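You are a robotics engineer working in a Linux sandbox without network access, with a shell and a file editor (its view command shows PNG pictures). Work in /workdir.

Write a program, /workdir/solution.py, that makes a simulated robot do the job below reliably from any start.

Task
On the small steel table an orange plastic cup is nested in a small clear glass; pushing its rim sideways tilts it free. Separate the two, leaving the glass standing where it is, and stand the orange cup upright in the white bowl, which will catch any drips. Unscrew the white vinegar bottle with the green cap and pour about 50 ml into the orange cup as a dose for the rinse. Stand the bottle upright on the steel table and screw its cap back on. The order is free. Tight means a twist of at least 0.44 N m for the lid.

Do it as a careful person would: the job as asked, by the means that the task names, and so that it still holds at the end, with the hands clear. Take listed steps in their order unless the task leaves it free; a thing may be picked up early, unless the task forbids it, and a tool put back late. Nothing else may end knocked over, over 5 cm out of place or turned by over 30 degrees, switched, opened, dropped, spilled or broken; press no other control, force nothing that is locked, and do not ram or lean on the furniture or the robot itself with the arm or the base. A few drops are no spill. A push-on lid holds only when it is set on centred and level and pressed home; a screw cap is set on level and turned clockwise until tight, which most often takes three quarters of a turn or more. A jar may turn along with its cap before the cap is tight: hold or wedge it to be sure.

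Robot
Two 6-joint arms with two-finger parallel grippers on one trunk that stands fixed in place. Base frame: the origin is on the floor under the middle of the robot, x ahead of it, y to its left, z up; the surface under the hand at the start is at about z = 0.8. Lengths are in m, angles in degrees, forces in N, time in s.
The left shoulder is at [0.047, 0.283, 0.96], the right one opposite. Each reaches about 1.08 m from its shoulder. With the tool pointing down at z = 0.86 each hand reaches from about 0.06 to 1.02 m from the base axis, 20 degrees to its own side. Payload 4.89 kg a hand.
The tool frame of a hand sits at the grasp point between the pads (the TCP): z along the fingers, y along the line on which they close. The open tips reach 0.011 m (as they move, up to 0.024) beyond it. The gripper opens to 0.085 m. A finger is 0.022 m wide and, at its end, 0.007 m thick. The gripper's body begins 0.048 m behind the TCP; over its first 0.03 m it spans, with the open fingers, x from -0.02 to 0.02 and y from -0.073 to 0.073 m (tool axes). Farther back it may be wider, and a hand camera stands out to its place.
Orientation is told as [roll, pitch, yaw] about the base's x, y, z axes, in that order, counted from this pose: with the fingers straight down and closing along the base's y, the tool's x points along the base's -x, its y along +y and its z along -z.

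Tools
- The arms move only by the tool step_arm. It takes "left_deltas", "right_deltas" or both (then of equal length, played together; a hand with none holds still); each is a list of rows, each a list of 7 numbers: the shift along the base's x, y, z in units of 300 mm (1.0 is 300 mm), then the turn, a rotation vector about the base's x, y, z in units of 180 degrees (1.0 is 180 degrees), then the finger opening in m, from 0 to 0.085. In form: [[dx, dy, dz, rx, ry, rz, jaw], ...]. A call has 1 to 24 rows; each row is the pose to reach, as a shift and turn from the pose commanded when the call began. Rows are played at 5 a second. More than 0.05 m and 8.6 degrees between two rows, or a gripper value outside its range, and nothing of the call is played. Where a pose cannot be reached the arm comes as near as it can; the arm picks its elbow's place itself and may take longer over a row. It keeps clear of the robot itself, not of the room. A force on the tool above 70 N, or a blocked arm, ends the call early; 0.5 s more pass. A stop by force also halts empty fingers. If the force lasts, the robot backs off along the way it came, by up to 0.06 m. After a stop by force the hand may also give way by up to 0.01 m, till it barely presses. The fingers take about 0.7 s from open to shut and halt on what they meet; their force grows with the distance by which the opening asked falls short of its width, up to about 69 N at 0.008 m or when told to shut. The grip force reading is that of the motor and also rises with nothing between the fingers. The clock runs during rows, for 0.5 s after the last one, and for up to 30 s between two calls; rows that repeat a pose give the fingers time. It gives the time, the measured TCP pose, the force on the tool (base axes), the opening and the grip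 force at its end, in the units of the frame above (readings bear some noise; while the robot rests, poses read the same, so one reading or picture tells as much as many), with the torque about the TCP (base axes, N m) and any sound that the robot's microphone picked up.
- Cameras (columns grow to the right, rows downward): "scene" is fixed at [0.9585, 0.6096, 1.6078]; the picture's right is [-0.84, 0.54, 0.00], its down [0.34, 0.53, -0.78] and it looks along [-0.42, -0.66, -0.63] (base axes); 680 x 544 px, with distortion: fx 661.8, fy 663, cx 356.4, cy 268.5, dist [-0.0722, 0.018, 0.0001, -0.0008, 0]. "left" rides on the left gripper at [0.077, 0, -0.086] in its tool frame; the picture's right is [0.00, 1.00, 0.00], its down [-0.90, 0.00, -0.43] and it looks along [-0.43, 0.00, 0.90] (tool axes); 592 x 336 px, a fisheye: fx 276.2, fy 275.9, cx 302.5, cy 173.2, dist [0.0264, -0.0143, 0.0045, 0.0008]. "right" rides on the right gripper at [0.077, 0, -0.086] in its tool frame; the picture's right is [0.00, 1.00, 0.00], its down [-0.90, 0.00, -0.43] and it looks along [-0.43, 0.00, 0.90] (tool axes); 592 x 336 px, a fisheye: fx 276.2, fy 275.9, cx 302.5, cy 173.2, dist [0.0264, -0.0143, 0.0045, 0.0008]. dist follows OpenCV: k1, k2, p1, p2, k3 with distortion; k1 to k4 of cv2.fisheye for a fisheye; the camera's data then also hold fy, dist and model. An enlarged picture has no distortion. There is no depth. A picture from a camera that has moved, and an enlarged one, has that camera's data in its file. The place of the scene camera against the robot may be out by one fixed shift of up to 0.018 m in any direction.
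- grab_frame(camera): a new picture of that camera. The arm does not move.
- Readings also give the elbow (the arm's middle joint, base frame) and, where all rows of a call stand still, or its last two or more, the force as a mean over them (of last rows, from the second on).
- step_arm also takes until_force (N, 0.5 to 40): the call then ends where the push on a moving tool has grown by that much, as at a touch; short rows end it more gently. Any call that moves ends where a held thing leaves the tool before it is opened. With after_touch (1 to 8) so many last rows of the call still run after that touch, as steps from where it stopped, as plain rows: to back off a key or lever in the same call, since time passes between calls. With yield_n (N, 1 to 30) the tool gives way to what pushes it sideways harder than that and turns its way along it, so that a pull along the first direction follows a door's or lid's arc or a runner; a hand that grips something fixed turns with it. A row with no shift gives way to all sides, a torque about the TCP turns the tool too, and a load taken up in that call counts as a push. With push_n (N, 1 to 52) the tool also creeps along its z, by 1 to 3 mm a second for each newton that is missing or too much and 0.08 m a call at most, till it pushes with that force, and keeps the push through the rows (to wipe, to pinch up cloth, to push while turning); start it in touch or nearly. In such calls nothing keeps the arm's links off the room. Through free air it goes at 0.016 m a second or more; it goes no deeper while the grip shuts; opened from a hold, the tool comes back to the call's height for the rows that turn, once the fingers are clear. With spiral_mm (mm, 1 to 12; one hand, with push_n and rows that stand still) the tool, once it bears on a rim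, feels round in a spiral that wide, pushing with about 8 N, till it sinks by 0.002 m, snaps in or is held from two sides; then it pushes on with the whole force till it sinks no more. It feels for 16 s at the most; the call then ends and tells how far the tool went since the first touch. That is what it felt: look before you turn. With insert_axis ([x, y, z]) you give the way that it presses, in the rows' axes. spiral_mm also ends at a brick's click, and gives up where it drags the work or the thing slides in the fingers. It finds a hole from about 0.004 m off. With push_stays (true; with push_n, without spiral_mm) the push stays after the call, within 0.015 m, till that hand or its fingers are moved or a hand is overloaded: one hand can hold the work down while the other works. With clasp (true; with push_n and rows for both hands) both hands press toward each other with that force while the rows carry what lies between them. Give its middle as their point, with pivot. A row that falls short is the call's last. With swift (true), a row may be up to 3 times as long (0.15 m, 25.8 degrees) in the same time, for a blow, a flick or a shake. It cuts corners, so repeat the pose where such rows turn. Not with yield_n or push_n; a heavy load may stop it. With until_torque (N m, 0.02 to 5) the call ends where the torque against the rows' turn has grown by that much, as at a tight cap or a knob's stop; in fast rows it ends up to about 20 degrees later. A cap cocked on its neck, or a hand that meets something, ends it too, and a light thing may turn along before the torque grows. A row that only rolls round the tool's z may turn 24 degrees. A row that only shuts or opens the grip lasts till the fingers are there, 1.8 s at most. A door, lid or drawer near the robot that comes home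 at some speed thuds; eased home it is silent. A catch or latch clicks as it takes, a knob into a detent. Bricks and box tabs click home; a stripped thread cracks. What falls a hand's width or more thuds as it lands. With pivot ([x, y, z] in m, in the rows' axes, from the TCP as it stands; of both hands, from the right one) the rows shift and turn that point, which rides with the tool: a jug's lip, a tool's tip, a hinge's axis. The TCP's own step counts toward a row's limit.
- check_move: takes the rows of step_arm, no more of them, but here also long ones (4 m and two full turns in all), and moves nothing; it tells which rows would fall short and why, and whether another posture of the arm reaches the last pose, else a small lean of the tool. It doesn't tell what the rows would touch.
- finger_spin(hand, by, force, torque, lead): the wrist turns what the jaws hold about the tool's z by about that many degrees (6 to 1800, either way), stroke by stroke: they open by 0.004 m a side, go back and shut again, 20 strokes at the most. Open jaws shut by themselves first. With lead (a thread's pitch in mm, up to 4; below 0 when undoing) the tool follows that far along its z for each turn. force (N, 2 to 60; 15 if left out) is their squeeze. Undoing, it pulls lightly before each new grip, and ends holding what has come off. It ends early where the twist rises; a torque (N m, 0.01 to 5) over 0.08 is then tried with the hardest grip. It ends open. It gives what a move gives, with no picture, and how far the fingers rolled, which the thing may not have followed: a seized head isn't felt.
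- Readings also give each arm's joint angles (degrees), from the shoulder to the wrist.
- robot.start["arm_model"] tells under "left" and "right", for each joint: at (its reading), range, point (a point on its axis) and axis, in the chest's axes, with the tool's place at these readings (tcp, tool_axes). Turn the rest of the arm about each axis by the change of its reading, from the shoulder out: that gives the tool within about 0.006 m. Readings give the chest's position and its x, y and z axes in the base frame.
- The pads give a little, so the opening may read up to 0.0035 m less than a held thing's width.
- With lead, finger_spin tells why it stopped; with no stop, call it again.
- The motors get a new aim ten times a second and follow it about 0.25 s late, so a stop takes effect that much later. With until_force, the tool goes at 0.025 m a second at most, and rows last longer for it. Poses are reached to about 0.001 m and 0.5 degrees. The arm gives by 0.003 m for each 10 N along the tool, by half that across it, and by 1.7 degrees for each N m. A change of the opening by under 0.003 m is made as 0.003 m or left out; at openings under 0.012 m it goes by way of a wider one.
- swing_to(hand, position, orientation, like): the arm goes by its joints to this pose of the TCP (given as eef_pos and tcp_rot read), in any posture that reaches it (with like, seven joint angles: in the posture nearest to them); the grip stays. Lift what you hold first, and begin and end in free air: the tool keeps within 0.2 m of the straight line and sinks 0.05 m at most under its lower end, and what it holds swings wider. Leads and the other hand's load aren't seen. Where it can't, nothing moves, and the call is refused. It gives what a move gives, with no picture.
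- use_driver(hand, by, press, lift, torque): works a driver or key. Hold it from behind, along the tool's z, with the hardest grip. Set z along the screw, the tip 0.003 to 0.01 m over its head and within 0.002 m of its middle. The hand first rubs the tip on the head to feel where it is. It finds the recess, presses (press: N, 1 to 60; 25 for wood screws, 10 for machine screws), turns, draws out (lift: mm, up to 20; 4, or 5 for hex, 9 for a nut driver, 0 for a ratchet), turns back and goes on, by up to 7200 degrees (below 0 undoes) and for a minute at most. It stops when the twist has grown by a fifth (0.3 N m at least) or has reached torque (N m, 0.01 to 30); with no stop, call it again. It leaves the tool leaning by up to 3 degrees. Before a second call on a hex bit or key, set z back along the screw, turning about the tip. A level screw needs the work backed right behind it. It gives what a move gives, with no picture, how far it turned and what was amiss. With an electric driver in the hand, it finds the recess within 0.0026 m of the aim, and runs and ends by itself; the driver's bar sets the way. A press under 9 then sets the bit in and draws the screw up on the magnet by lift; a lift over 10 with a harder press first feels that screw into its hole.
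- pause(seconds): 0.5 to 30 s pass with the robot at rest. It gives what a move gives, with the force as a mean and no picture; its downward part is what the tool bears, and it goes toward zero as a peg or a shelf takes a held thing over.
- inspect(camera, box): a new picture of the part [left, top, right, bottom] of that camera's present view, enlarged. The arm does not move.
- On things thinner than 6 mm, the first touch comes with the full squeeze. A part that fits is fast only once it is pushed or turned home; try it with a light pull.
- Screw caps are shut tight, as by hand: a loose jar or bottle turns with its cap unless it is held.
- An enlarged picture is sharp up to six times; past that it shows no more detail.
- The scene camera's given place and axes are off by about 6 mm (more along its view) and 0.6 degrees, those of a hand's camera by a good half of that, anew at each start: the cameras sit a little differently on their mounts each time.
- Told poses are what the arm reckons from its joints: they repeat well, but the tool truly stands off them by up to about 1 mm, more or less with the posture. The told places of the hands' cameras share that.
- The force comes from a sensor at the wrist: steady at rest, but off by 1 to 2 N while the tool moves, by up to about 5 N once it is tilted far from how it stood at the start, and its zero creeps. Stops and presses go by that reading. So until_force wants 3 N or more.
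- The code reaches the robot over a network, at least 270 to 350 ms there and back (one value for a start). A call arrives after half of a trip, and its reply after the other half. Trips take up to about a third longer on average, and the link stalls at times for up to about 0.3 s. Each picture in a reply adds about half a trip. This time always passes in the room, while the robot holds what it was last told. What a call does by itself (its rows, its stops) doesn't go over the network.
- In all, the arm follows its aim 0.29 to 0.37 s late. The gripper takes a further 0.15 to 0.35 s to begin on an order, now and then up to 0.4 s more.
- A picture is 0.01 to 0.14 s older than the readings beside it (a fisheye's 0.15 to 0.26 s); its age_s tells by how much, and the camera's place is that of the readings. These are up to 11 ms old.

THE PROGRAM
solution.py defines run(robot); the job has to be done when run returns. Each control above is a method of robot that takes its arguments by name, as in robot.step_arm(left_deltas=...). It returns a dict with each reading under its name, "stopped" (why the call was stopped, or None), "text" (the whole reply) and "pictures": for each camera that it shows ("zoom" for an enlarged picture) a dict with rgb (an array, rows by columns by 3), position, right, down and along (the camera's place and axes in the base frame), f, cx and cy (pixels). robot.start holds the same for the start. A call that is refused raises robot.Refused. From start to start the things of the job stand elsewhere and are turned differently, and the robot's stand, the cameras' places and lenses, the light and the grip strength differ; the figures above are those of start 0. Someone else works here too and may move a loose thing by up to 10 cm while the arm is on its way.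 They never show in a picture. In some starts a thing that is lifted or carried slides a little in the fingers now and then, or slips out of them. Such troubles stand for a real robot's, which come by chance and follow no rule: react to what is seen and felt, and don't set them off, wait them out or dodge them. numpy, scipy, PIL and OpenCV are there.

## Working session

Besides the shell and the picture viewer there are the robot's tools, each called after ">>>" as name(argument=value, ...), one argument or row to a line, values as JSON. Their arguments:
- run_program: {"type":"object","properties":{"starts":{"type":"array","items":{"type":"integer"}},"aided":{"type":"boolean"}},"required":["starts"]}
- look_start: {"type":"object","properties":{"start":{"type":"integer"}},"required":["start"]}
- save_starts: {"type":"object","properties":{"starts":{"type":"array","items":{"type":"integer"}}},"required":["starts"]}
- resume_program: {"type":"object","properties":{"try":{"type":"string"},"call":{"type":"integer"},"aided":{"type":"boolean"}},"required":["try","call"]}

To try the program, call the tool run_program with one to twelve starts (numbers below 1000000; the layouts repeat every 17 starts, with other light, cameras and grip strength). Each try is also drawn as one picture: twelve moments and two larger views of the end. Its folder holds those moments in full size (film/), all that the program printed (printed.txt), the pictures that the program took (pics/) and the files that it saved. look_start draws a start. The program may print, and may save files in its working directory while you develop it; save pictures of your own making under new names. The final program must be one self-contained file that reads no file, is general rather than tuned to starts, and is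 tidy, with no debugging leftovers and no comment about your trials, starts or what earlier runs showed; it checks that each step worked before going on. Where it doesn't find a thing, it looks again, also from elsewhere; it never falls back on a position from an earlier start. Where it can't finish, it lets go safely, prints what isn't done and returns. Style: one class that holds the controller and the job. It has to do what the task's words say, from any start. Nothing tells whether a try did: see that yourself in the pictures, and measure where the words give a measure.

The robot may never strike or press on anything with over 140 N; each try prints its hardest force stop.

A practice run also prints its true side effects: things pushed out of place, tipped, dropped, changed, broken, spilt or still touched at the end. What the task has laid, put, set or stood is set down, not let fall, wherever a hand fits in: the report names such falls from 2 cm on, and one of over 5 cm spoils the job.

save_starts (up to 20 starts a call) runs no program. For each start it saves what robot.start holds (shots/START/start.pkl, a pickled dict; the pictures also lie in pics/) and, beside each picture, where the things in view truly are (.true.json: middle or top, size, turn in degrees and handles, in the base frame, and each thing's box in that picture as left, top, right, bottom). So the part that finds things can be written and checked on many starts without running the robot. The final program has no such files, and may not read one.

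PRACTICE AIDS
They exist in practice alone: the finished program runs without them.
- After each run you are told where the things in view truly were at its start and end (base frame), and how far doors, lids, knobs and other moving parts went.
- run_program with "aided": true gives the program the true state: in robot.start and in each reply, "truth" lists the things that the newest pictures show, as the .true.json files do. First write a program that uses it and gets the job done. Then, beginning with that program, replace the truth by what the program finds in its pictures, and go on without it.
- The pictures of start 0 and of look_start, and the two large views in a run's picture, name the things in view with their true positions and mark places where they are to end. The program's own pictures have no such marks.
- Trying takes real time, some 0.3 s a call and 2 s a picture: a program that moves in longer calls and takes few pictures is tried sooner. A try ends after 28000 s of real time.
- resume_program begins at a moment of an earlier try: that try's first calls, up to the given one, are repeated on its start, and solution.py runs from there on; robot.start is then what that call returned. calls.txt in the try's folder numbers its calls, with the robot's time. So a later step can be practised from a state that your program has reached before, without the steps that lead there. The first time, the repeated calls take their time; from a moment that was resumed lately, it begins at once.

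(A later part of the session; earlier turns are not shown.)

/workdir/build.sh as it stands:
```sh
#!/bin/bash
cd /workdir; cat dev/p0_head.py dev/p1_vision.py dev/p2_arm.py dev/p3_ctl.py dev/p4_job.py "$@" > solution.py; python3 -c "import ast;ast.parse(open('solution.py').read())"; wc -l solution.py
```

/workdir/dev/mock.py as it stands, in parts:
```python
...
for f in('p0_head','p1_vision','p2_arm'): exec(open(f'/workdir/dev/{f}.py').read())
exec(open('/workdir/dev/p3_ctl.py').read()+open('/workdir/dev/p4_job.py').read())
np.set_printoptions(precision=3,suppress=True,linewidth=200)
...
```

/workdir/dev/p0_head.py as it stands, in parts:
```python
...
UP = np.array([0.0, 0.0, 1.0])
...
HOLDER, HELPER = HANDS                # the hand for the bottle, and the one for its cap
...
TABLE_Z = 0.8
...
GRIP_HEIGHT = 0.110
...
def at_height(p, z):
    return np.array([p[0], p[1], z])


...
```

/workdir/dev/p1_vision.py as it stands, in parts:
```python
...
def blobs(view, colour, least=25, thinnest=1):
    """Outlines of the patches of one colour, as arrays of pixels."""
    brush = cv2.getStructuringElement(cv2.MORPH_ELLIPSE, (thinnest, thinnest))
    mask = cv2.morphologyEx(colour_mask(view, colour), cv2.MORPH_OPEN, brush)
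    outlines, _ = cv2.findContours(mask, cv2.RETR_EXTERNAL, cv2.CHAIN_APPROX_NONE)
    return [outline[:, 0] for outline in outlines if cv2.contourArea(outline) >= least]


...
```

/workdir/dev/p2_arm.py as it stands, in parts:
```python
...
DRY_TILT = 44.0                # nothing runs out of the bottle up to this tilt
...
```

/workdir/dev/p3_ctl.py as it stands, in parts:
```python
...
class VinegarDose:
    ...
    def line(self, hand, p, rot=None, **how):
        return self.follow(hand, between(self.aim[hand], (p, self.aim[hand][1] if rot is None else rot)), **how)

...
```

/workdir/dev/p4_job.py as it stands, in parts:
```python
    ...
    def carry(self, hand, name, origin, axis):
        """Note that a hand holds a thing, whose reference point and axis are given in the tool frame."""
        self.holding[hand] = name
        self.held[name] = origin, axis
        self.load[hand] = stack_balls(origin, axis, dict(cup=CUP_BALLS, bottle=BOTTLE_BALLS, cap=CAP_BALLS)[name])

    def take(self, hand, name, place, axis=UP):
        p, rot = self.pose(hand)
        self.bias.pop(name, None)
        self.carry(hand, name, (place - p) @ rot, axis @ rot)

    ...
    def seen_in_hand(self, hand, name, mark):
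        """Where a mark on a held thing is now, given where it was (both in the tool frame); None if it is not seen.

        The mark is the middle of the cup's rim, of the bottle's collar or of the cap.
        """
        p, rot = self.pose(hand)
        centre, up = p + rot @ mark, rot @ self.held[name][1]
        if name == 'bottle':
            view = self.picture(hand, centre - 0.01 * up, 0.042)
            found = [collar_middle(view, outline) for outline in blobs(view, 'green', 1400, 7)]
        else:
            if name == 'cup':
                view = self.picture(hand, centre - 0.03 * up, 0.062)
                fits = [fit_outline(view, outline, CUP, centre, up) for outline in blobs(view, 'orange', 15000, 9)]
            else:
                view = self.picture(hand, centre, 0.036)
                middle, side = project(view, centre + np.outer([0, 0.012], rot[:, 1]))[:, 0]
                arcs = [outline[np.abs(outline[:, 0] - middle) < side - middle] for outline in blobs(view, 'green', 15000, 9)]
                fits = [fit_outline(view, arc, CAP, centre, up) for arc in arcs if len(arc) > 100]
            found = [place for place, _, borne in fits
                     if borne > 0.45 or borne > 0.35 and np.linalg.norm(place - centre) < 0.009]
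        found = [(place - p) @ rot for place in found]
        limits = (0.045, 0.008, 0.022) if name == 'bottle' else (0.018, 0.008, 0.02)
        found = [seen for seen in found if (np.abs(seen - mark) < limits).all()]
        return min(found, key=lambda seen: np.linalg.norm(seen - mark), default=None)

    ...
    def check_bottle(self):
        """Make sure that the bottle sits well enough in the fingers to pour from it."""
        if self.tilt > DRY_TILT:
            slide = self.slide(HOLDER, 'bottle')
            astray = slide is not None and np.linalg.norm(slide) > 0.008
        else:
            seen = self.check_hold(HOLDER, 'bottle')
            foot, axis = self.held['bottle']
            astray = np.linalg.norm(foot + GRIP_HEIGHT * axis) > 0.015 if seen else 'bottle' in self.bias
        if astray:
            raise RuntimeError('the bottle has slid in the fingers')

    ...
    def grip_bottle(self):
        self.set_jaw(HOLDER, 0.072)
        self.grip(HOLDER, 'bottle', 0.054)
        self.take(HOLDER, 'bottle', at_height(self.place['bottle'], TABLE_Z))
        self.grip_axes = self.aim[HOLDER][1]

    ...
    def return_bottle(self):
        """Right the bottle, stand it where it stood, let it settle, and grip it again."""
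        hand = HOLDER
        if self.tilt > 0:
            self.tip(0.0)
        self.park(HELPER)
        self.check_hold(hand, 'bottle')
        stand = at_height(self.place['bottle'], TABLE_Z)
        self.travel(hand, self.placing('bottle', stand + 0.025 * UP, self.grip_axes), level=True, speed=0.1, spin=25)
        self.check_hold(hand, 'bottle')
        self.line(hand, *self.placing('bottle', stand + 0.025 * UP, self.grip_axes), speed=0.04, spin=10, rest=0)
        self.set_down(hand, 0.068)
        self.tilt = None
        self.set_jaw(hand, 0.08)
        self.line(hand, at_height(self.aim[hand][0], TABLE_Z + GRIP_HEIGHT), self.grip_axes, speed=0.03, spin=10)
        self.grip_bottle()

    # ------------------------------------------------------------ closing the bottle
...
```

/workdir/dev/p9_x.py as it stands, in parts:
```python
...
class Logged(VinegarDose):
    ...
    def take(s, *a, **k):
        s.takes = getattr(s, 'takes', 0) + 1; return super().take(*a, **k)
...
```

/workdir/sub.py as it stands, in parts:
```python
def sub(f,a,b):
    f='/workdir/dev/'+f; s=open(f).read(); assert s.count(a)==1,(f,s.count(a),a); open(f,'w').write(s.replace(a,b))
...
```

>>> resume_program(
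  try="021_start110",
  call=120,
  aided=true,
)

```text
start 110: the program ran to its end; ended at 269 s after 19 calls; force stops 0; side effects: open vinegar is still touched; picture: runs/022_start110/film.png
truly, at the start (base frame, m): dosing cup middle [0.754, -0.03, 0.843], turned 90.0 degrees; breakfast bowl middle [0.579, -0.105, 0.827], turned -84.0 degrees; cleaning vinegar bottle middle [0.435, -0.047, 0.904], turned 77.0 degrees; ware table top [0.65, -0.02, 0.8], turned 90.0 degrees; stud press lever middle [0.649, -0.43, 1.089], turned to -0.0 degrees (shut 0.0, open 19.0); lid middle [0.435, -0.047, 1.0], turned 77.0 degrees; press ram middle [0.69, -0.43, 0.991], slid to -0.0 (shut 0.0, open 0.042); apron strap middle [0.548, -0.425, 0.862], its own corners [[0.586, -0.559, 0.861], [0.594, -0.299, 0.861], [0.523, -0.293, 0.861], [0.514, -0.551, 0.862]], 100% lying open
truly, at the end (base frame, m): dosing cup middle [0.578, -0.105, 0.839], turned 78.0 degrees; breakfast bowl middle [0.579, -0.105, 0.827], turned -84.0 degrees; cleaning vinegar bottle middle [0.44, -0.044, 0.904], turned 85.0 degrees; ware table top [0.65, -0.02, 0.8], turned 90.0 degrees; lid middle [0.38, -0.16, 0.811], turned -27.0 degrees; small glass middle [0.754, -0.03, 0.825], turned 90.0 degrees; stud press lever middle [0.649, -0.43, 1.089], turned to -0.0 degrees (shut 0.0, open 19.0); apron strap middle [0.548, -0.425, 0.862], its own corners [[0.586, -0.559, 0.861], [0.594, -0.299, 0.861], [0.523, -0.293, 0.861], [0.514, -0.551, 0.862]], 100% lying open; breakfast cup middle [0.874, -0.096, 0.838], turned 90.0 degrees
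truly, parts that move: stud press lever turns from 0 (shut) to 19 (open) degrees: -0 at the start, -0 to -0 on the way, -0 at the end; press ram slides from 0 (shut) to 42 (open) mm: -0 at the start, -0 to -0 on the way, -0 at the end
9  0.914 ] [1.2, 83.2, 41.2] w 0.0803 F [-3.6, -1.6, 0.7] bottle [0.44, -0.044, 0.904] 0 [-10.6   0.3  -4.5]
130 tcp [ 0.4356 -0.0477  0.9097] [1.5, 84.7, 41.5] w 0.0803 F [-3.6, -1.7, 0.9] bottle [0.44, -0.044, 0.904] 0 [-6.2 -0.  -5.2]
131 tcp [ 0.4356 -0.0477  0.9096] [1.5, 84.7, 41.5] w 0.0725 F [-3.7, -1.9, 0.9] bottle [0.44, -0.044, 0.904] 0 [-6.1 -0.  -5.2]
132 tcp [ 0.4358 -0.0477  0.9096] [1.9, 84.7, 41.9] w 0.0632 F [-3.3, -1.7, 1.3] bottle [0.44, -0.044, 0.904] 0 [-6.1  0.1 -5.1]
                                                                                                                                                                                                                                                                                                                                                                                                                                                                                                                                                                                                                                                                                                                                                                                                                                                                                                                                                                                                                                                                                                                                                                                                                                                                                                                                                                                                                                                                                                                                                                                                                                                                                                                                    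                                                                                                                                                                                                                                        |
END ['pour the dose', 'stand the bottle up and screw its cap tight'] poured 0.0 t 268 calls 132 cpu 1
```

```bash
cd /workdir && cut -c1-220 runs/022_start110/printed.txt | head -20
```

```text
[120 239 r638] return_bottle
[123 246 r666]    hold bottle [ 0.2 -0.   0.5] w 0.0639 [-109.3   -2.2   13. ] [ 0.994  0.001 -0.11 ] tilt 0.1 err [ 0.8 -1.8 -0.4] true tilt 1 true in tool [-5.7 -0.4  0.7]
[125 249 r679]    hold bottle [-0.5  0.  -0.7] w 0.0639 [-109.2   -2.2   12.5] [ 0.995  0.001 -0.104] tilt 0.6 err [-0.1 -2.3  0.3] true tilt 1 true in tool [-6.2 -0.4  0.2]
126 tcp [ 0.4353 -0.0479  0.9349] [-1.7, 83.5, 38.3] w 0.0639 F [-3.2, -1.8, -2.1] bottle [0.436, -0.048, 0.929] 1 [-5.9 -0.5  0.2]
[127 255 r700]    stop: stopped in row 13 (left hand): the force on the tool changed by as much as was asked; the commanded  | heard: None
127 tcp [ 0.4358 -0.0479  0.914 ] [-1.7, 83.6, 38.4] w 0.0632 F [-3.5, -1.9, 1.3] bottle [0.439, -0.045, 0.904] 1 [-10.4   0.2  -3.2]
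128 tcp [ 0.4358 -0.0479  0.9141] [1.2, 83.2, 41.2] w 0.0685 F [-3.4, -1.4, 0.8] bottle [0.44, -0.044, 0.904] 0 [-10.7   0.3  -4.5]
129 tcp [ 0.4358 -0.0479  0.914 ] [1.2, 83.2, 41.2] w 0.0803 F [-3.6, -1.6, 0.7] bottle [0.44, -0.044, 0.904] 0 [-10.6   0.3  -4.5]
130 tcp [ 0.4356 -0.0477  0.9097] [1.5, 84.7, 41.5] w 0.0803 F [-3.6, -1.7, 0.9] bottle [0.44, -0.044, 0.904] 0 [-6.2 -0.  -5.2]
131 tcp [ 0.4356 -0.0477  0.9096] [1.5, 84.7, 41.5] w 0.0725 F [-3.7, -1.9, 0.9] bottle [0.44, -0.044, 0.904] 0 [-6.1 -0.  -5.2]
132 tcp [ 0.4358 -0.0477  0.9096] [1.9, 84.7, 41.9] w 0.0632 F [-3.3, -1.7, 1.3] bottle [0.44, -0.044, 0.904] 0 [-6.1  0.1 -5.1]
                                                                                                                                                                                                                            
END ['pour the dose', 'stand the bottle up and screw its cap tight'] poured 0.0 t 268 calls 132 cpu 1
```

```bash
cd /workdir && rm dev/p9_x.py && python - <<'E'
from sub import *
sub('p4_job.py',"""        self.bias.pop(name, None)
        self.carry(""","""        if name != 'bottle':
            self.bias.pop(name, None)
        self.carry(""")
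sub('p4_job.py',"blobs(view, 'green', 1400, 7)","blobs(view, 'green', 1400, 3)")
sub('p4_job.py','''        """Make sure that the bottle sits well enough in the fingers to pour from it."""
        if self.tilt > DRY_TILT:
            slide = self.slide(HOLDER, 'bottle')
            astray = slide is not None and np.linalg.norm(slide) > 0.008''','''        """Make sure that the bottle sits well enough in the fingers to pour from it.

        Close over the cup the collar takes on an orange glow, and its distance from the camera is told less well.
        """
        if self.tilt > DRY_TILT:
            slide = self.slide(HOLDER, 'bottle')
            astray = slide is not None and np.hypot(slide[0], slide[2] / 2.5) > 0.008''')
sub('p4_job.py',"""        self.line(hand, at_height(self.aim[hand][0], TABLE_Z + GRIP_HEIGHT), self.grip_axes, speed=0.03, spin=10)
        self.grip_bottle()
""","""        self.line(hand, stand + GRIP_HEIGHT * UP, self.grip_axes, speed=0.03, spin=10)
        self.grip_bottle()
        if (slide := self.slide(hand, 'bottle')) is not None:
            self.place['bottle'] = self.place['bottle'] + at_height(self.grip_axes @ slide, 0)
            self.take(hand, 'bottle', at_height(self.place['bottle'], TABLE_Z))
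""")
E
cat sub.py; cat dev/p2_arm.py
```

```text
def sub(f,a,b):
    f='/workdir/dev/'+f; s=open(f).read(); assert s.count(a)==1,(f,s.count(a),a); open(f,'w').write(s.replace(a,b))
def cut(f,start,end,b):
    f='/workdir/dev/'+f; s=open(f).read(); i=s.index(start); j=s.index(end,i+1) if end else len(s); open(f,'w').write(s[:i]+b+s[j:])

# ---------------------------------------------------------------- arms and the room
# The left arm is the mirror image of the right one. Joint sets have six angles, from the shoulder to the wrist.

SHOULDER = np.array([0.06, -0.42, 0.96])
UPPER_ARM, FOREARM, WRIST_SIDE, WRIST_LINK, TOOL_LENGTH = 0.425, 0.392, 0.134, 0.100, 0.242
JOINT_LOW = np.array([-120.0, -85.0, 12.0, -60.0, -160.0, -170.0])
JOINT_HIGH = np.array([120.0, 100.0, 156.0, 267.0, 160.0, 170.0])
WRIST_BEND = 14.0   # the wrist stays this far from its stretched, singular posture


def dot(a, b):
    return (a * b).sum(-1)


def arm_joints(hand, p, rot, wrist):
    """Joint sets for arrays of poses, with the wrist bent to the side `wrist` (1 or -1); NaN where there is none."""
    if hand == 'left':
        p, rot = p @ MIRROR, MIRROR @ rot @ MIRROR
    tool_x, tool_z = rot[..., 0], rot[..., 2]
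    v = p - TOOL_LENGTH * tool_z - SHOULDER
    with np.errstate(invalid='ignore', divide='ignore'):
        pan = np.arctan2(v[..., 1], v[..., 0]) - np.arcsin(WRIST_SIDE / np.hypot(v[..., 0], v[..., 1]))
        out = np.stack([np.cos(pan), np.sin(pan), 0 * pan], -1)
        inward = np.cross(UP, out)
        bend = wrist * np.arccos(np.clip(dot(tool_z, inward), -1, 1))
        link = np.cross(tool_z, inward) / np.sin(bend)[..., None]
        v = v - WRIST_LINK * link
        far, high = dot(v, out), v[..., 2]
        elbow = np.arccos((far ** 2 + high ** 2 - UPPER_ARM ** 2 - FOREARM ** 2) / (2 * UPPER_ARM * FOREARM))
        lift = np.arctan2(far, high) - np.arctan2(FOREARM * np.sin(elbow), UPPER_ARM + FOREARM * np.cos(elbow))
        nod = np.radians((np.degrees(lift + elbow - np.arctan2(dot(link, out), link[..., 2])) + 166) % 360 - 76)
        roll = np.arctan2(dot(np.cross(-link, tool_x), tool_z), dot(-link, tool_x))
    return np.degrees(np.stack([pan, lift, elbow, nod, bend, roll], -1))


def out_of_range(q):
    return q - np.clip(q, JOINT_LOW + 0.1, JOINT_HIGH - 0.1)


def in_range(q):
    return ((q > JOINT_LOW) & (q < JOINT_HIGH)).all(-1) & (np.abs(q[..., 4]) > WRIST_BEND)


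def arm_chain(hand, q):
    """Tool poses for an array of joint sets, and the points and directions along the arm."""
    pan, lift, elbow, nod, bend, roll = np.moveaxis(np.radians(q)[..., None], -2, 0)
    out = np.concatenate([np.cos(pan), np.sin(pan), 0 * pan], -1)
    inward = np.cross(UP, out)

    def leaning(angle):
        return np.sin(angle) * out + np.cos(angle) * UP

    at_elbow = SHOULDER + UPPER_ARM * leaning(lift)
    at_wrist = at_elbow + FOREARM * leaning(lift + elbow)
    link = leaning(lift + elbow - nod + np.pi / 2)
    tool_z = np.cos(bend) * inward + np.sin(bend) * np.cross(inward, link)
    tool_x = -np.cos(roll) * link - np.sin(roll) * np.cross(tool_z, link)
    p = at_wrist + WRIST_SIDE * inward + WRIST_LINK * link + TOOL_LENGTH * tool_z
    rot = np.stack([tool_x, np.cross(tool_z, tool_x), tool_z], -1)
    chain = [SHOULDER + 0 * out, at_elbow, at_wrist, inward, link]
    if hand == 'left':
        return p @ MIRROR, MIRROR @ rot @ MIRROR, [c @ MIRROR for c in chain]
    return p, rot, chain


def hand_balls(jaw):
    """Balls (x, y, z, radius) in the tool frame that cover the hand, with its camera and the box opposite."""
    pad = jaw / 2 + 0.007
    tips = 0.011 + 0.17 * min(OPEN - jaw, 0.06)
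    balls = [(0, 0, -0.070, 0.024), (0, 0, -0.108, 0.041), (0, 0, -0.150, 0.041), (0, 0, -0.195, 0.041),
             (0, 0, -0.260, 0.049), (0.083, 0, -0.099, 0.022), (0.055, 0, -0.108, 0.014)]
    for side in (1, -1):
        balls += [(0, side * pad, tips - 0.009, 0.012), (0, side * pad, tips - 0.026, 0.013),
                  (0, side * (pad + 0.010), tips - 0.043, 0.016), (0, side * (0.5 * pad + 0.036), -0.052, 0.017),
                  (0, side * (0.4 * pad + 0.035), -0.076, 0.018), (0, side * 0.024, -0.068, 0.021),
                  (-0.050, side * 0.009, -0.078, 0.021), (-0.050, side * 0.009, -0.100, 0.021)]
    return np.array(balls)


ARM_BALLS = 23   # so many balls of robot_balls lie on the arm; the hand's and its load's follow


def robot_balls(hand, q, jaw, load=()):
    """Middles and radii of balls that cover one arm, its hand and the load (balls in the tool frame)."""
    p, rot, (shoulder, elbow, wrist, inward, link) = arm_chain(hand, q)
    balls = [(shoulder + s * (elbow - shoulder) + 0.138 * inward, 0.066 if s in (0, 1) else 0.052)
             for s in np.linspace(0, 1, 7)]
    balls += [(shoulder, 0.07), (elbow + 0.06 * inward, 0.062)]
    balls += [(elbow + s * (wrist - elbow) + 0.007 * inward, 0.062 if s == 0 else 0.046) for s in np.linspace(0, 1, 9)]
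    balls += [(wrist - 0.022 * inward, 0.050), (wrist + 0.07 * inward, 0.042)]
    balls += [(wrist + WRIST_SIDE * inward + s * link, 0.047) for s in (-0.026, 0.025, 0.075)]
    own = np.concatenate([hand_balls(jaw), np.reshape(load, (-1, 4))])
    on_tool = p[..., None, :] + own[:, :3] @ np.swapaxes(rot, -1, -2)
    return (np.concatenate([np.stack([middle for middle, _ in balls], -2), on_tool], -2),
            np.concatenate([[radius for _, radius in balls], own[:, 3]]))


def padded(middles, radii):
    """An arm's balls with the extra room that the robot keeps between its upper arm and its other arm."""
    return middles, radii + 0.045 * (np.arange(len(radii)) < 10)


def box(low, high):
    low, high = np.array(low, float), np.array(high, float)
    return 'box', (low + high) / 2, (high - low) / 2


def post(place, radius, top):
    return 'post', at_height(place, top), radius


def furniture(table):
    """The robot's stand, the steel table about its middle, and the workbench and the cupboard beside it."""
    at = at_height(table, 0.0)
    beside = [((-0.40, -2.0, 0), (0.43, -0.225, 0.865)),     # workbench
              ((-0.01, -0.47, 0), (0.25, -0.35, 0.885)),     # press: foot, frame, lever
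              ((0.02, -0.445, 0), (0.23, -0.375, 1.10)),
              ((-0.09, -0.43, 1.06), (0.05, -0.39, 1.175)),
              ((0.35, -2.0, 0), (0.43, -0.25, 1.12)),        # the bench's back board
              ((-1.0, 0.82, 0), (1.5, 2.0, 0.95))]           # cupboard
    return ([box(at + low, at + high) for low, high in beside]
            + [post(at + (0.29, -0.30, 0), 0.055, 1.125), post(at + (0.39, -0.21, 0), 0.03, 0.96),
               box((-0.195, -0.595, 0), (0.195, 0.595, 0.82)), post((-0.11, 0.0), 0.06, 2.0)])


def table_top(table):
    return box(at_height(table[:2] - TABLE_HALF - 0.01, 0.0), at_height(table[:2] + TABLE_HALF + 0.01, TABLE_Z))


def distance_to(obstacle, points):
    kind, middle, size = obstacle
    v = points - middle
    if kind == 'box':
        beyond = np.abs(v) - size
    else:
        beyond = np.stack([np.hypot(v[..., 0], v[..., 1]) - size, v[..., 2]], -1)
    return np.linalg.norm(np.maximum(beyond, 0), axis=-1) + np.minimum(beyond.max(-1), 0)


def ball_gaps(a, a_radii, b, b_radii):
    """Least gap between two sets of balls, for each of an array of postures."""
    squares = dot(a, a)[..., :, None] + dot(b, b)[..., None, :] - 2 * a @ np.swapaxes(b, -1, -2)
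    return (np.sqrt(np.maximum(squares, 0)) - a_radii[:, None] - b_radii).min((-1, -2))


def clearance(hand, q, jaw, obstacles, load=(), other=None):
    """Least gap from the arm to the obstacles, to itself and to the balls of the other arm; -1 out of range."""
    valid = in_range(q)
    gaps = np.full(valid.shape, -1.0)
    if not valid.any():
        return gaps
    middles, radii = robot_balls(hand, q[valid], jaw, load)
    gap = ball_gaps(middles[:, ARM_BALLS:], radii[ARM_BALLS:], middles[:, :16], radii[:16]) - 0.005
    gap = np.minimum(gap, ball_gaps(middles[:, 20:ARM_BALLS], radii[20:ARM_BALLS], middles[:, :8], radii[:8]))
    for obstacle in obstacles:
        gap = np.minimum(gap, (distance_to(obstacle, middles[:, 1:]) - radii[1:]).min(-1))
    if other is not None:
        gap = np.minimum(gap, ball_gaps(*padded(middles, radii), *other))
    gaps[valid] = gap
    return gaps


def pointing(azimuth, dip, roll=0.0):
    """Tool axes with the fingers pointing to an azimuth, dipped below level, the camera on top unless rolled."""
    z = np.cos(np.radians(dip)) * heading(azimuth) - np.sin(np.radians(dip)) * UP
    y = -heading(azimuth + 90)
    return np.stack([np.cross(y, z), y, z], -1) @ turn(UP, roll)


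def between(start, goal, long_way=False):
    """Poses along the straight line and the shortest turn (or the other way round) from start to goal, as two arrays."""
    spin = Rotation.from_matrix(goal[1] @ start[1].T).as_rotvec()
    if long_way:
        spin -= 2 * np.pi * unit(spin)
    count = int(max(np.linalg.norm(goal[0] - start[0]) / 0.015, np.degrees(np.linalg.norm(spin)) / 5)) + 2
    s = np.linspace(0, 1, count)[:, None]
    return start[0] + s * (goal[0] - start[0]), Rotation.from_rotvec(s * spin).as_matrix() @ start[1]


def joined(*paths):
    return tuple(np.concatenate(part) for part in zip(*paths))


def overhead(dips, azimuths=range(0, 360, 15)):
    """Tool axes for work from above, with the closing line level, and how far each leans from the vertical."""
    chosen = [(azimuth, dip, roll) for dip in dips for azimuth in azimuths for roll in ((0,) if dip == 90 else (0, 180))]
    return np.array([pointing(*c) for c in chosen]), np.array([90.0 - c[1] for c in chosen])


def righted(rot, axis):
    """The tool axes rot, turned the least so that a held thing's axis (tool frame) stands vertical."""
    lean = np.cross(rot @ axis, UP)
    size = np.maximum(np.linalg.norm(lean, axis=-1, keepdims=True), 1e-9)
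    return Rotation.from_rotvec(lean / size * np.arctan2(size, (rot @ axis)[..., 2:])).as_matrix() @ rot


def stack_balls(origin, axis, stack):
    return np.array([(*(origin + height * axis), radius) for height, radius in stack])


# ---------------------------------------------------------------- pouring

BOTTLE_BALLS = ((0.026, 0.036), (0.062, 0.034), (0.095, 0.034), (0.126, 0.034), (0.162, 0.023), (0.194, 0.018))
CUP_BALLS = ((-0.020, 0.034), (-0.048, 0.028))
CAP_BALLS = ((0.0, 0.021),)
CUP_FLOOR = (0.067, 0.0213)    # depth under the rim and radius, inside
CUP_MOUTH = 0.0293
LEVELS = np.arange(-0.008, 0.05, 0.00025)
DRY_TILT = 44.0                # nothing runs out of the bottle up to this tilt
TILTS = np.array([0, 15, 30, DRY_TILT, 55, 65, 75, 82, 90, 98, 106])


def lip_place(cup, ahead, tilt):
    """Where the lip is at a tilt: as low as lets the bottle clear the cup, the bowl and the table."""
    back = np.interp(tilt, [0, DRY_TILT], [0.108, 0.002])
    along = np.linspace(0, MOUTH_HEIGHT, 53)
    bulge = np.interp(along, [0, 0.02, 0.028, 0.075], [MOUTH_RADIUS, 0.017, 0.017, 0.033]) - MOUTH_RADIUS
    sin, cos = np.sin(np.radians(tilt)), np.cos(np.radians(tilt))
    under = np.interp(back + along * sin - bulge * cos, [0.036, 0.048, 0.074, 0.087],
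                      [STOOD_RIM_Z, BOWL_RIM[0], BOWL_RIM[0], TABLE_Z + 0.010])
    return at_height(cup - back * ahead, max((under + along * cos + bulge * sin).max() + 0.015, STOOD_RIM_Z + 0.021))


def pour_poses(cup, towards, upright, mouth, tilts):
    """Tool poses that tip the bottle to an azimuth by each of the tilts; from DRY_TILT on, its lip is over the cup.

    upright holds the tool axes with the bottle vertical, and mouth is the middle of its mouth in the tool frame.
    """
    ahead = heading(towards)
    tips = Rotation.from_rotvec(np.radians(tilts)[:, None] * np.cross(UP, ahead)).as_matrix()
    lips = np.array([lip_place(cup, ahead, tilt) for tilt in tilts])
    rot = tips @ upright[..., None, :, :]
    return lips - MOUTH_RADIUS * tips @ ahead - rot @ mouth, rot


def wall_radius(level):
    return CUP_FLOOR[1] + (CUP_MOUTH - CUP_FLOOR[1]) * level / CUP_FLOOR[0]


def millilitres(level):
    low, high = CUP_FLOOR[1], wall_radius(level)
    return np.pi * level * (low * low + low * high + high * high) / 3 * 1e6


def wall_greyness(view, rim):
    """How grey the far inner wall of the cup looks, by level (rows) and angle."""
    away = rim - view['position']
    angles = np.arctan2(away[1], away[0]) + np.radians(np.linspace(-50, 50, 61))
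    radii = wall_radius(LEVELS)[:, None]
    wall = rim + np.stack([radii * np.cos(angles), radii * np.sin(angles),
                           (LEVELS - CUP_FLOOR[0])[:, None] + 0 * angles], -1)
    rgb, _ = resample(view, cv2.GaussianBlur(view['rgb'], (0, 0), 1.5).astype(np.float32), wall)
    return rgb[..., 2] / (rgb[..., 0] + 10)


def liquid_in_cup(view, dry, rim):
    """Millilitres in the cup, 1 for its first drops: the vinegar makes the orange wall greyer than when dry."""
    change = wall_greyness(view, rim) - dry
    wet = change > max(0.1, 0.45 * np.median(change[LEVELS < 0]))
    gap = np.cumsum(~wet & (LEVELS > -0.002)[:, None], axis=0) > 3
    level = np.percentile(LEVELS[np.where(gap.any(0), gap.argmax(0), len(LEVELS)) - 4], 35)
    return max(float(millilitres(level)), float(wet[LEVELS < 0.015].mean() > 0.01))


def stands_still(view, before, rim):
    """Whether the cup's orange still lies where it does in an earlier picture from the same place."""
    grid = level_grid(rim, (0.05, 0.05), 0.001, rim[2])
    now, then = (resample(picture, colour_mask(picture, 'orange'), grid)[0] for picture in (view, before))
    from_middle = np.linalg.norm(grid - rim, axis=-1)
    beyond = (from_middle > CUP_RADIUS + 0.003) & ((grid - rim) @ at_height(unit(rim - view['position']), 0) > -0.005)
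    return now[from_middle < CUP_RADIUS].mean() > 0.25 and (now > then)[beyond].mean() < 0.04
```

```bash
cd /workdir && ./build.sh dev/p9_log.py && cat rep.sh
```

```text
1903 solution.py
#!/bin/bash
# rep.sh NNN : short report of a run
for d in /workdir/runs/$1_start*; do echo "== $(basename $d) $(tail -1 $d/printed.txt | cut -c1-150)"; grep -E '!!|CRASH|^[a-z ]+: ' $d/printed.txt | uniq | cut -c1-${2:-170} | head -${3:-10}; done
```

>>> run_program(
  starts=[110,116,117,118,20,112,119,120,121,122,123,124],
  aided=true,
)

```text
start 110: the program ran to its end; ended at 418 s after 225 calls; force stops 0; side effects: none; picture: runs/023_start110/film.png
truly, at the start (base frame, m): dosing cup middle [0.754, -0.03, 0.843], turned 90.0 degrees; breakfast bowl middle [0.579, -0.105, 0.827], turned -84.0 degrees; cleaning vinegar bottle middle [0.435, -0.047, 0.904], turned 77.0 degrees; ware table top [0.65, -0.02, 0.8], turned 90.0 degrees; stud press lever middle [0.649, -0.43, 1.089], turned to -0.0 degrees (shut 0.0, open 19.0); lid middle [0.435, -0.047, 1.0], turned 77.0 degrees; press ram middle [0.69, -0.43, 0.991], slid to -0.0 (shut 0.0, open 0.042); apron strap middle [0.548, -0.425, 0.862], its own corners [[0.586, -0.559, 0.861], [0.594, -0.299, 0.861], [0.523, -0.293, 0.861], [0.514, -0.551, 0.862]], 100% lying open
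truly, at the end (base frame, m): dosing cup middle [0.577, -0.104, 0.839], turned 80.0 degrees; breakfast bowl middle [0.579, -0.105, 0.827], turned -84.0 degrees; cleaning vinegar bottle middle [0.434, -0.05, 0.904], turned 85.0 degrees; ware table top [0.65, -0.02, 0.8], turned 90.0 degrees; lid middle [0.434, -0.05, 1.001], turned 146.0 degrees; stud press lever middle [0.649, -0.43, 1.089], turned to -0.0 degrees (shut 0.0, open 19.0)
truly, parts that move: stud press lever turns from 0 (shut) to 19 (open) degrees: -0 at the start, -0 to -0 on the way, -0 at the end; press ram slides from 0 (shut) to 42 (open) mm: -0 at the start, -0 to -0 on the way, -0 at the end
rom two sides; the commanded pose is now the measured one'} [0.4356, -0.0499, 1.0141] 0.0353 [0.434, -0.05, 1.004] | rolled None
[215 366 r2197] tighten
[218 400 r2290]    stop: the twist at the wrist rose to the torque asked for | heard: None
[218 400 r2290]     finger_spin {'time': 399.6, 'fingers rolled': 267.0, 'strokes': 4} [0.4351, -0.0507, 1.0136] 0.0521 [0.434, -0.05, 1.001] | rolled 267.0
[220 402 r2301]    see bottle right 0.02 [ 0.4344 -0.0516  1.    ] sc 0.99 dz 0.5 err [ 0.4 -1.6]
[220 402 r2301] let_go right
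[221 406 r2311] let_go left
                                                                                                                                                                                                                                                                                                                                                                                                                                                                                                                                                                                                                                                                                                                                                                                                                                                                                                                                                                                                                                                                                                                                                                                                                                                                                                                                                                                                                                                                                                                                                                                                                                                                                                                                                                                                                                                                                                                                                                            |
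END [] poured 49.4 t 418 calls 225 cpu 12

start 116: the program ran to its end; ended at 396 s after 225 calls; force stops 0; side effects: none; picture: runs/023_start116/film.png
truly, at the start (base frame, m): dosing cup middle [0.74, 0.104, 0.843], turned 90.0 degrees; breakfast bowl middle [0.601, 0.055, 0.827], turned 54.0 degrees; cleaning vinegar bottle middle [0.448, 0.207, 0.904], turned 111.0 degrees; ware table top [0.6, 0.03, 0.8], turned 90.0 degrees; lid middle [0.448, 0.207, 1.0], turned 111.0 degrees; stud press lever middle [0.599, -0.38, 1.089], turned to -0.0 degrees (shut 0.0, open 19.0)
truly, at the end (base frame, m): dosing cup middle [0.601, 0.055, 0.839], turned 75.0 degrees; breakfast bowl middle [0.601, 0.055, 0.827], turned 54.0 degrees; cleaning vinegar bottle middle [0.451, 0.205, 0.904], turned 112.0 degrees; ware table top [0.6, 0.03, 0.8], turned 90.0 degrees; lid middle [0.451, 0.205, 1.001], turned 173.0 degrees; stud press lever middle [0.599, -0.38, 1.089], turned to -0.0 degrees (shut 0.0, open 19.0); press ram middle [0.64, -0.38, 0.991], slid to -0.0 (shut 0.0, open 0.042); apron strap middle [0.498, -0.375, 0.862], its own corners [[0.536, -0.509, 0.861], [0.544, -0.249, 0.861], [0.473, -0.243, 0.861], [0.464, -0.501, 0.862]], 100% lying open
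truly, parts that move: stud press lever turns from 0 (shut) to 19 (open) degrees: -0 at the start, -0 to -0 on the way, -0 at the end; press ram slides from 0 (shut) to 42 (open) mm: -0 at the start, -0 to -0 on the way, -0 at the end
 held from two sides; the commanded pose is now the measured one'} [0.451, 0.2051, 1.0152] 0.0356 [0.451, 0.205, 1.004] | rolled None
[215 344 r2179] tighten
[218 377 r2285]    stop: the twist at the wrist rose to the torque asked for | heard: None
[218 377 r2285]     finger_spin {'time': 376.9, 'fingers rolled': 264.0, 'strokes': 4} [0.4512, 0.2048, 1.0139] 0.052 [0.451, 0.205, 1.001] | rolled 264.0
[220 379 r2299]    see bottle right 0.02 [0.4524 0.2043 1.    ] sc 1.00 dz 0.3 err [ 1.4 -0.7]
[220 379 r2299] let_go right
[221 385 r2314] let_go left
                                                                                                                                                                                                                                                                                                                                                                                                                                                                                                                                                                                                                                                                                                                                                                                                                                                                                                                                                                                                                                                                                                                                                                                                                                                                                                                                                                                                                                                                                                                                                                                                                                                                        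                                                                                                                                                                                                                                                                                                    |
END [] poured 55.3 t 396 calls 225 cpu 12

start 117: the program ran to its end; ended at 423 s after 224 calls; force stops 0; side effects: none; picture: runs/023_start117/film.png
truly, at the start (base frame, m): dosing cup middle [0.79, 0.19, 0.843], turned 90.0 degrees; breakfast bowl middle [0.586, -0.022, 0.827], turned -124.0 degrees; cleaning vinegar bottle middle [0.485, 0.24, 0.904], turned -146.0 degrees; ware table top [0.65, 0.08, 0.8], turned 90.0 degrees; lid middle [0.485, 0.24, 1.0], turned -146.0 degrees; stud press lever middle [0.649, -0.33, 1.089], turned to -0.0 degrees (shut 0.0, open 19.0)
truly, at the end (base frame, m): dosing cup middle [0.585, -0.022, 0.839], turned 75.0 degrees; breakfast bowl middle [0.586, -0.022, 0.827], turned -124.0 degrees; cleaning vinegar bottle middle [0.482, 0.237, 0.904], turned -145.0 degrees; ware table top [0.65, 0.08, 0.8], turned 90.0 degrees; lid middle [0.482, 0.237, 1.001], turned -53.0 degrees; stud press lever middle [0.649, -0.33, 1.089], turned to -0.0 degrees (shut 0.0, open 19.0); press ram middle [0.69, -0.33, 0.991], slid to -0.0 (shut 0.0, open 0.042)
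truly, parts that move: stud press lever turns from 0 (shut) to 19 (open) degrees: -0 at the start, -0 to -0 on the way, -0 at the end; press ram slides from 0 (shut) to 42 (open) mm: -0 at the start, -0 to -0 on the way, -0 at the end
63 r2430]    stop: stopped in row 16 (right hand): the force on the tool changed by as much as was asked; the commanded | heard: None
[212 365 r2435] tighten
[215 398 r2530]    stop: the twist at the wrist rose to the torque asked for | heard: None
[215 398 r2530]     finger_spin {'time': 398.3, 'fingers rolled': 261.0, 'strokes': 4} [0.4818, 0.2375, 1.0125] 0.052 [0.482, 0.237, 1.001] | rolled 261.0
[217 401 r2542]    see bottle right 0.02 [0.4818 0.2368 1.    ] sc 0.99 dz 0.9 err [-0.2 -0.2]
[217 401 r2542] let_go right
[220 411 r2568] let_go left
                                                                                                                                                                                                                                                                                                                                                                                                                                                                                                                                                                                                                                                                                                                                                                                                                                                                                                                                                                                                                                                                                                                                                                                                                                                                                                                                                                                                                                                                                                                                                                                                                                                                        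                                                                                                                                                                                                                                                                                                    |
END [] poured 54.8 t 423 calls 224 cpu 13

start 118: the program ran to its end; ended at 391 s after 215 calls; force stops 0; side effects: none; picture: runs/023_start118/film.png
truly, at the start (base frame, m): dosing cup middle [0.676, 0.02, 0.843], turned 90.0 degrees; breakfast bowl middle [0.458, -0.025, 0.827], turned 26.0 degrees; cleaning vinegar bottle middle [0.373, 0.116, 0.904], turned -76.0 degrees; ware table top [0.65, 0.03, 0.8], turned 90.0 degrees; stud press lever middle [0.649, -0.38, 1.089], turned to -0.0 degrees (shut 0.0, open 19.0); lid middle [0.373, 0.116, 1.0], turned -76.0 degrees; press ram middle [0.69, -0.38, 0.991], slid to -0.0 (shut 0.0, open 0.042); apron strap middle [0.548, -0.375, 0.862], its own corners [[0.586, -0.509, 0.861], [0.594, -0.249, 0.861], [0.523, -0.243, 0.861], [0.514, -0.501, 0.862]], 100% lying open; lid middle [0.94, -0.27, 1.11], turned -100.0 degrees; small glass middle [0.676, 0.02, 0.825], turned 90.0 degrees; breakfast cup middle [0.796, -0.046, 0.838], turned 90.0 degrees
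truly, at the end (base frame, m): dosing cup middle [0.457, -0.025, 0.839], turned 75.0 degrees; breakfast bowl middle [0.458, -0.025, 0.827], turned 26.0 degrees; cleaning vinegar bottle middle [0.372, 0.115, 0.904], turned -76.0 degrees; ware table top [0.65, 0.03, 0.8], turned 90.0 degrees; stud press lever middle [0.649, -0.38, 1.089], turned to -0.0 degrees (shut 0.0, open 19.0); lid middle [0.372, 0.115, 1.001], turned -163.0 degrees; press ram middle [0.69, -0.38, 0.991], slid to -0.0 (shut 0.0, open 0.042)
truly, parts that move: stud press lever turns from 0 (shut) to 19 (open) degrees: -0 at the start, -0 to -0 on the way, -0 at the end; press ram slides from 0 (shut) to 42 (open) mm: -0 at the start, -0 to -0 on the way, -0 at the end
38 r1983]    stop: stopped in row 18 (right hand): the force on the tool changed by as much as was asked; the commanded | heard: None
[205 340 r1994] tighten
[208 372 r2125]    stop: the twist at the wrist rose to the torque asked for | heard: None
[208 372 r2125]     finger_spin {'time': 372.3, 'fingers rolled': 267.0, 'strokes': 4} [0.3726, 0.1148, 1.0125] 0.052 [0.373, 0.115, 1.001] | rolled 267.0
[210 375 r2139]    see bottle right 0.02 [0.3738 0.1149 1.    ] sc 1.00 dz 0.0 err [ 1.8 -0.1]
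[210 375 r2139] let_go right
[211 380 r2154] let_go left
                                                                                                                                                                                                                                                                                                                                                                                                                                                                                                                                                                                                                                                                                                                                                                                                                                                                                                                                                                                                                                                                                                                                                                                                                                                                                                                                                                                                                                                                                                                                                                                                                                                                                                                                                                                                                                                                                                                                                                            |
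END [] poured 50.8 t 391 calls 215 cpu 12

start 20: the program ran to its end; ended at 384 s after 211 calls; force stops 0; side effects: none; picture: runs/023_start20/film.png
truly, at the start (base frame, m): dosing cup middle [0.79, -0.08, 0.843], turned 90.0 degrees; breakfast bowl middle [0.569, 0.072, 0.827], turned 179.0 degrees; cleaning vinegar bottle middle [0.438, 0.035, 0.904], turned -138.0 degrees; ware table top [0.65, -0.02, 0.8], turned 90.0 degrees; stud press lever middle [0.649, -0.43, 1.089], turned to -0.0 degrees (shut 0.0, open 19.0); lid middle [0.438, 0.035, 1.0], turned -138.0 degrees; press ram middle [0.69, -0.43, 0.991], slid to -0.0 (shut 0.0, open 0.042); apron strap middle [0.548, -0.425, 0.862], its own corners [[0.586, -0.559, 0.861], [0.594, -0.299, 0.861], [0.523, -0.293, 0.861], [0.514, -0.551, 0.862]], 100% lying open; lid middle [0.94, -0.32, 1.11], turned -100.0 degrees
truly, at the end (base frame, m): dosing cup middle [0.568, 0.073, 0.839], turned 106.0 degrees; breakfast bowl middle [0.569, 0.072, 0.827], turned 179.0 degrees; cleaning vinegar bottle middle [0.438, 0.034, 0.904], turned -145.0 degrees; ware table top [0.65, -0.02, 0.8], turned 90.0 degrees; stud press lever middle [0.649, -0.43, 1.089], turned to -0.0 degrees (shut 0.0, open 19.0); lid middle [0.438, 0.034, 1.001], turned -109.0 degrees
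truly, parts that move: stud press lever turns from 0 (shut) to 19 (open) degrees: -0 at the start, -0 to -0 on the way, -0 at the end; press ram slides from 0 (shut) to 42 (open) mm: -0 at the start, -0 to -0 on the way, -0 at the end
ht tool went since the first touch': [-0.0031, -0.0015, 0.0002]} [0.4355, 0.0325, 1.0167] 0.0351 [0.435, 0.032, 1.004] | rolled None
[200 332 r2040] tighten
[203 364 r2148]    stop: the twist at the wrist rose to the torque asked for | heard: None
[203 364 r2148]     finger_spin {'time': 364.0, 'fingers rolled': 251.0, 'strokes': 4} [0.439, 0.0342, 1.0089] 0.0516 [0.438, 0.034, 1.001] | rolled 251.0
[205 367 r2162]    see bottle right 0.02 [0.4388 0.0333 1.    ] sc 0.98 dz -1.2 err [ 0.8 -0.7]
[205 367 r2162] let_go right
[206 371 r2171] let_go left
                                                                                                                                                                                                                                                                                                                                                                                                                                                                                                                                                                                                                                                                                                                                                                                                                                                                                                                                                                                                                                                                                                                                                                                                                                                                                                                                                                                                                                                                                                                                                                                                                                                                        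                                                                                                                                                                                                                                                                                                    |
END [] poured 49.9 t 384 calls 211 cpu 12

start 112: the program ran to its end; ended at 391 s after 213 calls; force stops 0; side effects: none; picture: runs/023_start112/film.png
truly, at the start (base frame, m): dosing cup middle [0.79, 0.151, 0.843], turned 90.0 degrees; breakfast bowl middle [0.624, 0.015, 0.827], turned 91.0 degrees; cleaning vinegar bottle middle [0.473, 0.13, 0.904], turned -40.0 degrees; ware table top [0.65, 0.03, 0.8], turned 90.0 degrees; lid middle [0.473, 0.13, 1.0], turned -40.0 degrees; stud press lever middle [0.649, -0.38, 1.089], turned to -0.0 degrees (shut 0.0, open 19.0); press ram middle [0.69, -0.38, 0.991], slid to -0.0 (shut 0.0, open 0.042); apron strap middle [0.548, -0.375, 0.862], its own corners [[0.586, -0.509, 0.861], [0.594, -0.249, 0.861], [0.523, -0.243, 0.861], [0.514, -0.501, 0.862]], 100% lying open
truly, at the end (base frame, m): dosing cup middle [0.623, 0.014, 0.839], turned 75.0 degrees; breakfast bowl middle [0.624, 0.015, 0.827], turned 91.0 degrees; cleaning vinegar bottle middle [0.473, 0.134, 0.904], turned -55.0 degrees; ware table top [0.65, 0.03, 0.8], turned 90.0 degrees; lid middle [0.473, 0.134, 1.001], turned 17.0 degrees; stud press lever middle [0.649, -0.38, 1.089], turned to -0.0 degrees (shut 0.0, open 19.0); press ram middle [0.69, -0.38, 0.991], slid to -0.0 (shut 0.0, open 0.042)
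truly, parts that move: stud press lever turns from 0 (shut) to 19 (open) degrees: -0 at the start, -0 to -0 on the way, -0 at the end; press ram slides from 0 (shut) to 42 (open) mm: -0 at the start, -0 to -0 on the way, -0 at the end
held from two sides; the commanded pose is now the measured one'} [0.4719, 0.1307, 1.0158] 0.0352 [0.473, 0.132, 1.004] | rolled None
[203 339 r2073] tighten
[206 372 r2168]    stop: the twist at the wrist rose to the torque asked for | heard: None
[206 372 r2168]     finger_spin {'time': 372.1, 'fingers rolled': 247.0, 'strokes': 4} [0.4733, 0.1319, 1.0125] 0.052 [0.474, 0.132, 1.001] | rolled 247.0
[208 375 r2179]    see bottle right 0.02 [0.4729 0.1318 1.    ] sc 0.99 dz 1.0 err [-0.1 -1.2]
[208 375 r2179] let_go right
[209 380 r2189] let_go left
                                                                                                                                                                                                                                                                                                                                                                                                                                                                                                                                                                                                                                                                                                                                                                                                                                                                                                                                                                                                                                                                                                                                                                                                                                                                                                                                                                                                                                                                                                                                                                                                                                                                        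                                                                                                                                                                                                                                                                                                    |
END [] poured 48.4 t 391 calls 213 cpu 11

start 119: the program ran to its end; ended at 411 s after 226 calls; force stops 0; side effects: none; picture: runs/023_start119/film.png
truly, at the start (base frame, m): dosing cup middle [0.74, 0.16, 0.843], turned 90.0 degrees; breakfast bowl middle [0.426, 0.132, 0.827], turned -150.0 degrees; cleaning vinegar bottle middle [0.593, 0.033, 0.904], turned 105.0 degrees; ware table top [0.6, 0.03, 0.8], turned 90.0 degrees; lid middle [0.593, 0.033, 1.0], turned 105.0 degrees; stud press lever middle [0.599, -0.38, 1.089], turned to -0.0 degrees (shut 0.0, open 19.0); press ram middle [0.64, -0.38, 0.991], slid to -0.0 (shut 0.0, open 0.042); lid middle [0.89, -0.27, 1.11], turned -100.0 degrees; apron strap middle [0.498, -0.375, 0.862], its own corners [[0.536, -0.509, 0.861], [0.544, -0.249, 0.861], [0.473, -0.243, 0.861], [0.464, -0.501, 0.862]], 100% lying open; softener bottle middle [0.89, -0.27, 0.989], turned -100.0 degrees; small glass middle [0.74, 0.16, 0.825], turned 90.0 degrees
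truly, at the end (base frame, m): dosing cup middle [0.426, 0.132, 0.839], turned 75.0 degrees; breakfast bowl middle [0.426, 0.132, 0.827], turned -150.0 degrees; cleaning vinegar bottle middle [0.595, 0.034, 0.904], turned 105.0 degrees; ware table top [0.6, 0.03, 0.8], turned 90.0 degrees; stud press lever middle [0.599, -0.38, 1.089], turned to -0.0 degrees (shut 0.0, open 19.0); lid middle [0.595, 0.034, 1.0], turned 103.0 degrees; press ram middle [0.64, -0.38, 0.991], slid to -0.0 (shut 0.0, open 0.042); apron strap middle [0.498, -0.375, 0.862], its own corners [[0.536, -0.509, 0.861], [0.544, -0.249, 0.861], [0.473, -0.243, 0.861], [0.464, -0.501, 0.862]], 100% lying open
truly, parts that move: stud press lever turns from 0 (shut) to 19 (open) degrees: -0 at the start, -0 to -0 on the way, -0 at the end; press ram slides from 0 (shut) to 42 (open) mm: -0 at the start, -0 to -0 on the way, -0 at the end
4 355 r2306]    stop: stopped in row 18 (right hand): the force on the tool changed by as much as was asked; the commanded | heard: None
[215 356 r2312] tighten
[218 390 r2399]    stop: the twist at the wrist rose to the torque asked for | heard: None
[218 390 r2399]     finger_spin {'time': 389.6, 'fingers rolled': 261.0, 'strokes': 4} [0.5947, 0.0332, 1.013] 0.0518 [0.594, 0.034, 1.0] | rolled 261.0
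[220 392 r2410]    see bottle right 0.02 [0.5949 0.0341 1.    ] sc 0.99 dz -0.7 err [0.9 0.1]
[220 392 r2410] let_go right
[221 397 r2419] let_go left
                                                                                                                                                                                                                                                                                                                                                                                                                                                                                                                                                                                                                                                                                                                                                                                                                                                                                                                                                                                                                                                                                                                                                                                                                                                                                                                                                                                                                                                                                                                                                                                                                                                                                                                                                                                                                                                                                                                                                                            |
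END [] poured 53.3 t 411 calls 226 cpu 14

start 120: the program ran to its end; ended at 394 s after 219 calls; force stops 0; side effects: none; picture: runs/023_start120/film.png
truly, at the start (base frame, m): dosing cup middle [0.74, 0.211, 0.843], turned 90.0 degrees; breakfast bowl middle [0.582, 0.14, 0.827], turned 32.0 degrees; cleaning vinegar bottle middle [0.316, 0.163, 0.904], turned 33.0 degrees; ware table top [0.6, 0.08, 0.8], turned 90.0 degrees; lid middle [0.316, 0.163, 1.0], turned 33.0 degrees; stud press lever middle [0.599, -0.33, 1.089], turned to -0.0 degrees (shut 0.0, open 19.0); press ram middle [0.64, -0.33, 0.991], slid to -0.0 (shut 0.0, open 0.042); apron strap middle [0.498, -0.325, 0.862], its own corners [[0.536, -0.459, 0.861], [0.544, -0.199, 0.861], [0.473, -0.193, 0.861], [0.464, -0.451, 0.862]], 100% lying open
truly, at the end (base frame, m): dosing cup middle [0.581, 0.141, 0.839], turned 75.0 degrees; breakfast bowl middle [0.582, 0.14, 0.827], turned 32.0 degrees; cleaning vinegar bottle middle [0.317, 0.165, 0.904], turned 26.0 degrees; ware table top [0.6, 0.08, 0.8], turned 90.0 degrees; stud press lever middle [0.599, -0.33, 1.089], turned to -0.0 degrees (shut 0.0, open 19.0); lid middle [0.317, 0.165, 1.0], turned 116.0 degrees; press ram middle [0.64, -0.33, 0.991], slid to -0.0 (shut 0.0, open 0.042); apron strap middle [0.498, -0.325, 0.862], its own corners [[0.536, -0.459, 0.861], [0.544, -0.199, 0.861], [0.473, -0.193, 0.861], [0.464, -0.451, 0.862]], 100% lying open
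truly, parts that move: stud press lever turns from 0 (shut) to 19 (open) degrees: -0 at the start, -0 to -0 on the way, -0 at the end; press ram slides from 0 (shut) to 42 (open) mm: -0 at the start, -0 to -0 on the way, -0 at the end
8 341 r2222]    stop: stopped in row 17 (right hand): the force on the tool changed by as much as was asked; the commanded | heard: None
[209 343 r2226] tighten
[212 374 r2311]    stop: the twist at the wrist rose to the torque asked for | heard: None
[212 374 r2311]     finger_spin {'time': 374.5, 'fingers rolled': 259.0, 'strokes': 4} [0.3162, 0.1651, 1.012] 0.052 [0.317, 0.165, 1.001] | rolled 259.0
[214 377 r2322]    see bottle right 0.02 [0.3174 0.165  1.    ] sc 1.00 dz 0.0 err [0.4 0. ]
[214 377 r2322] let_go right
[215 382 r2332] let_go left
                                                                                                                                                                                                                                                                                                                                                                                                                                                                                                                                                                                                                                                                                                                                                                                                                                                                                                                                                                                                                                                                                                                                                                                                                                                                                                                                                                                                                                                                                                                                                                                                                                                                        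                                                                                                                                                                                                                                                                                                    |
END [] poured 49.9 t 394 calls 219 cpu 11

start 121: the program ran to its end; ended at 401 s after 212 calls; force stops 0; side effects: none; picture: runs/023_start121/film.png
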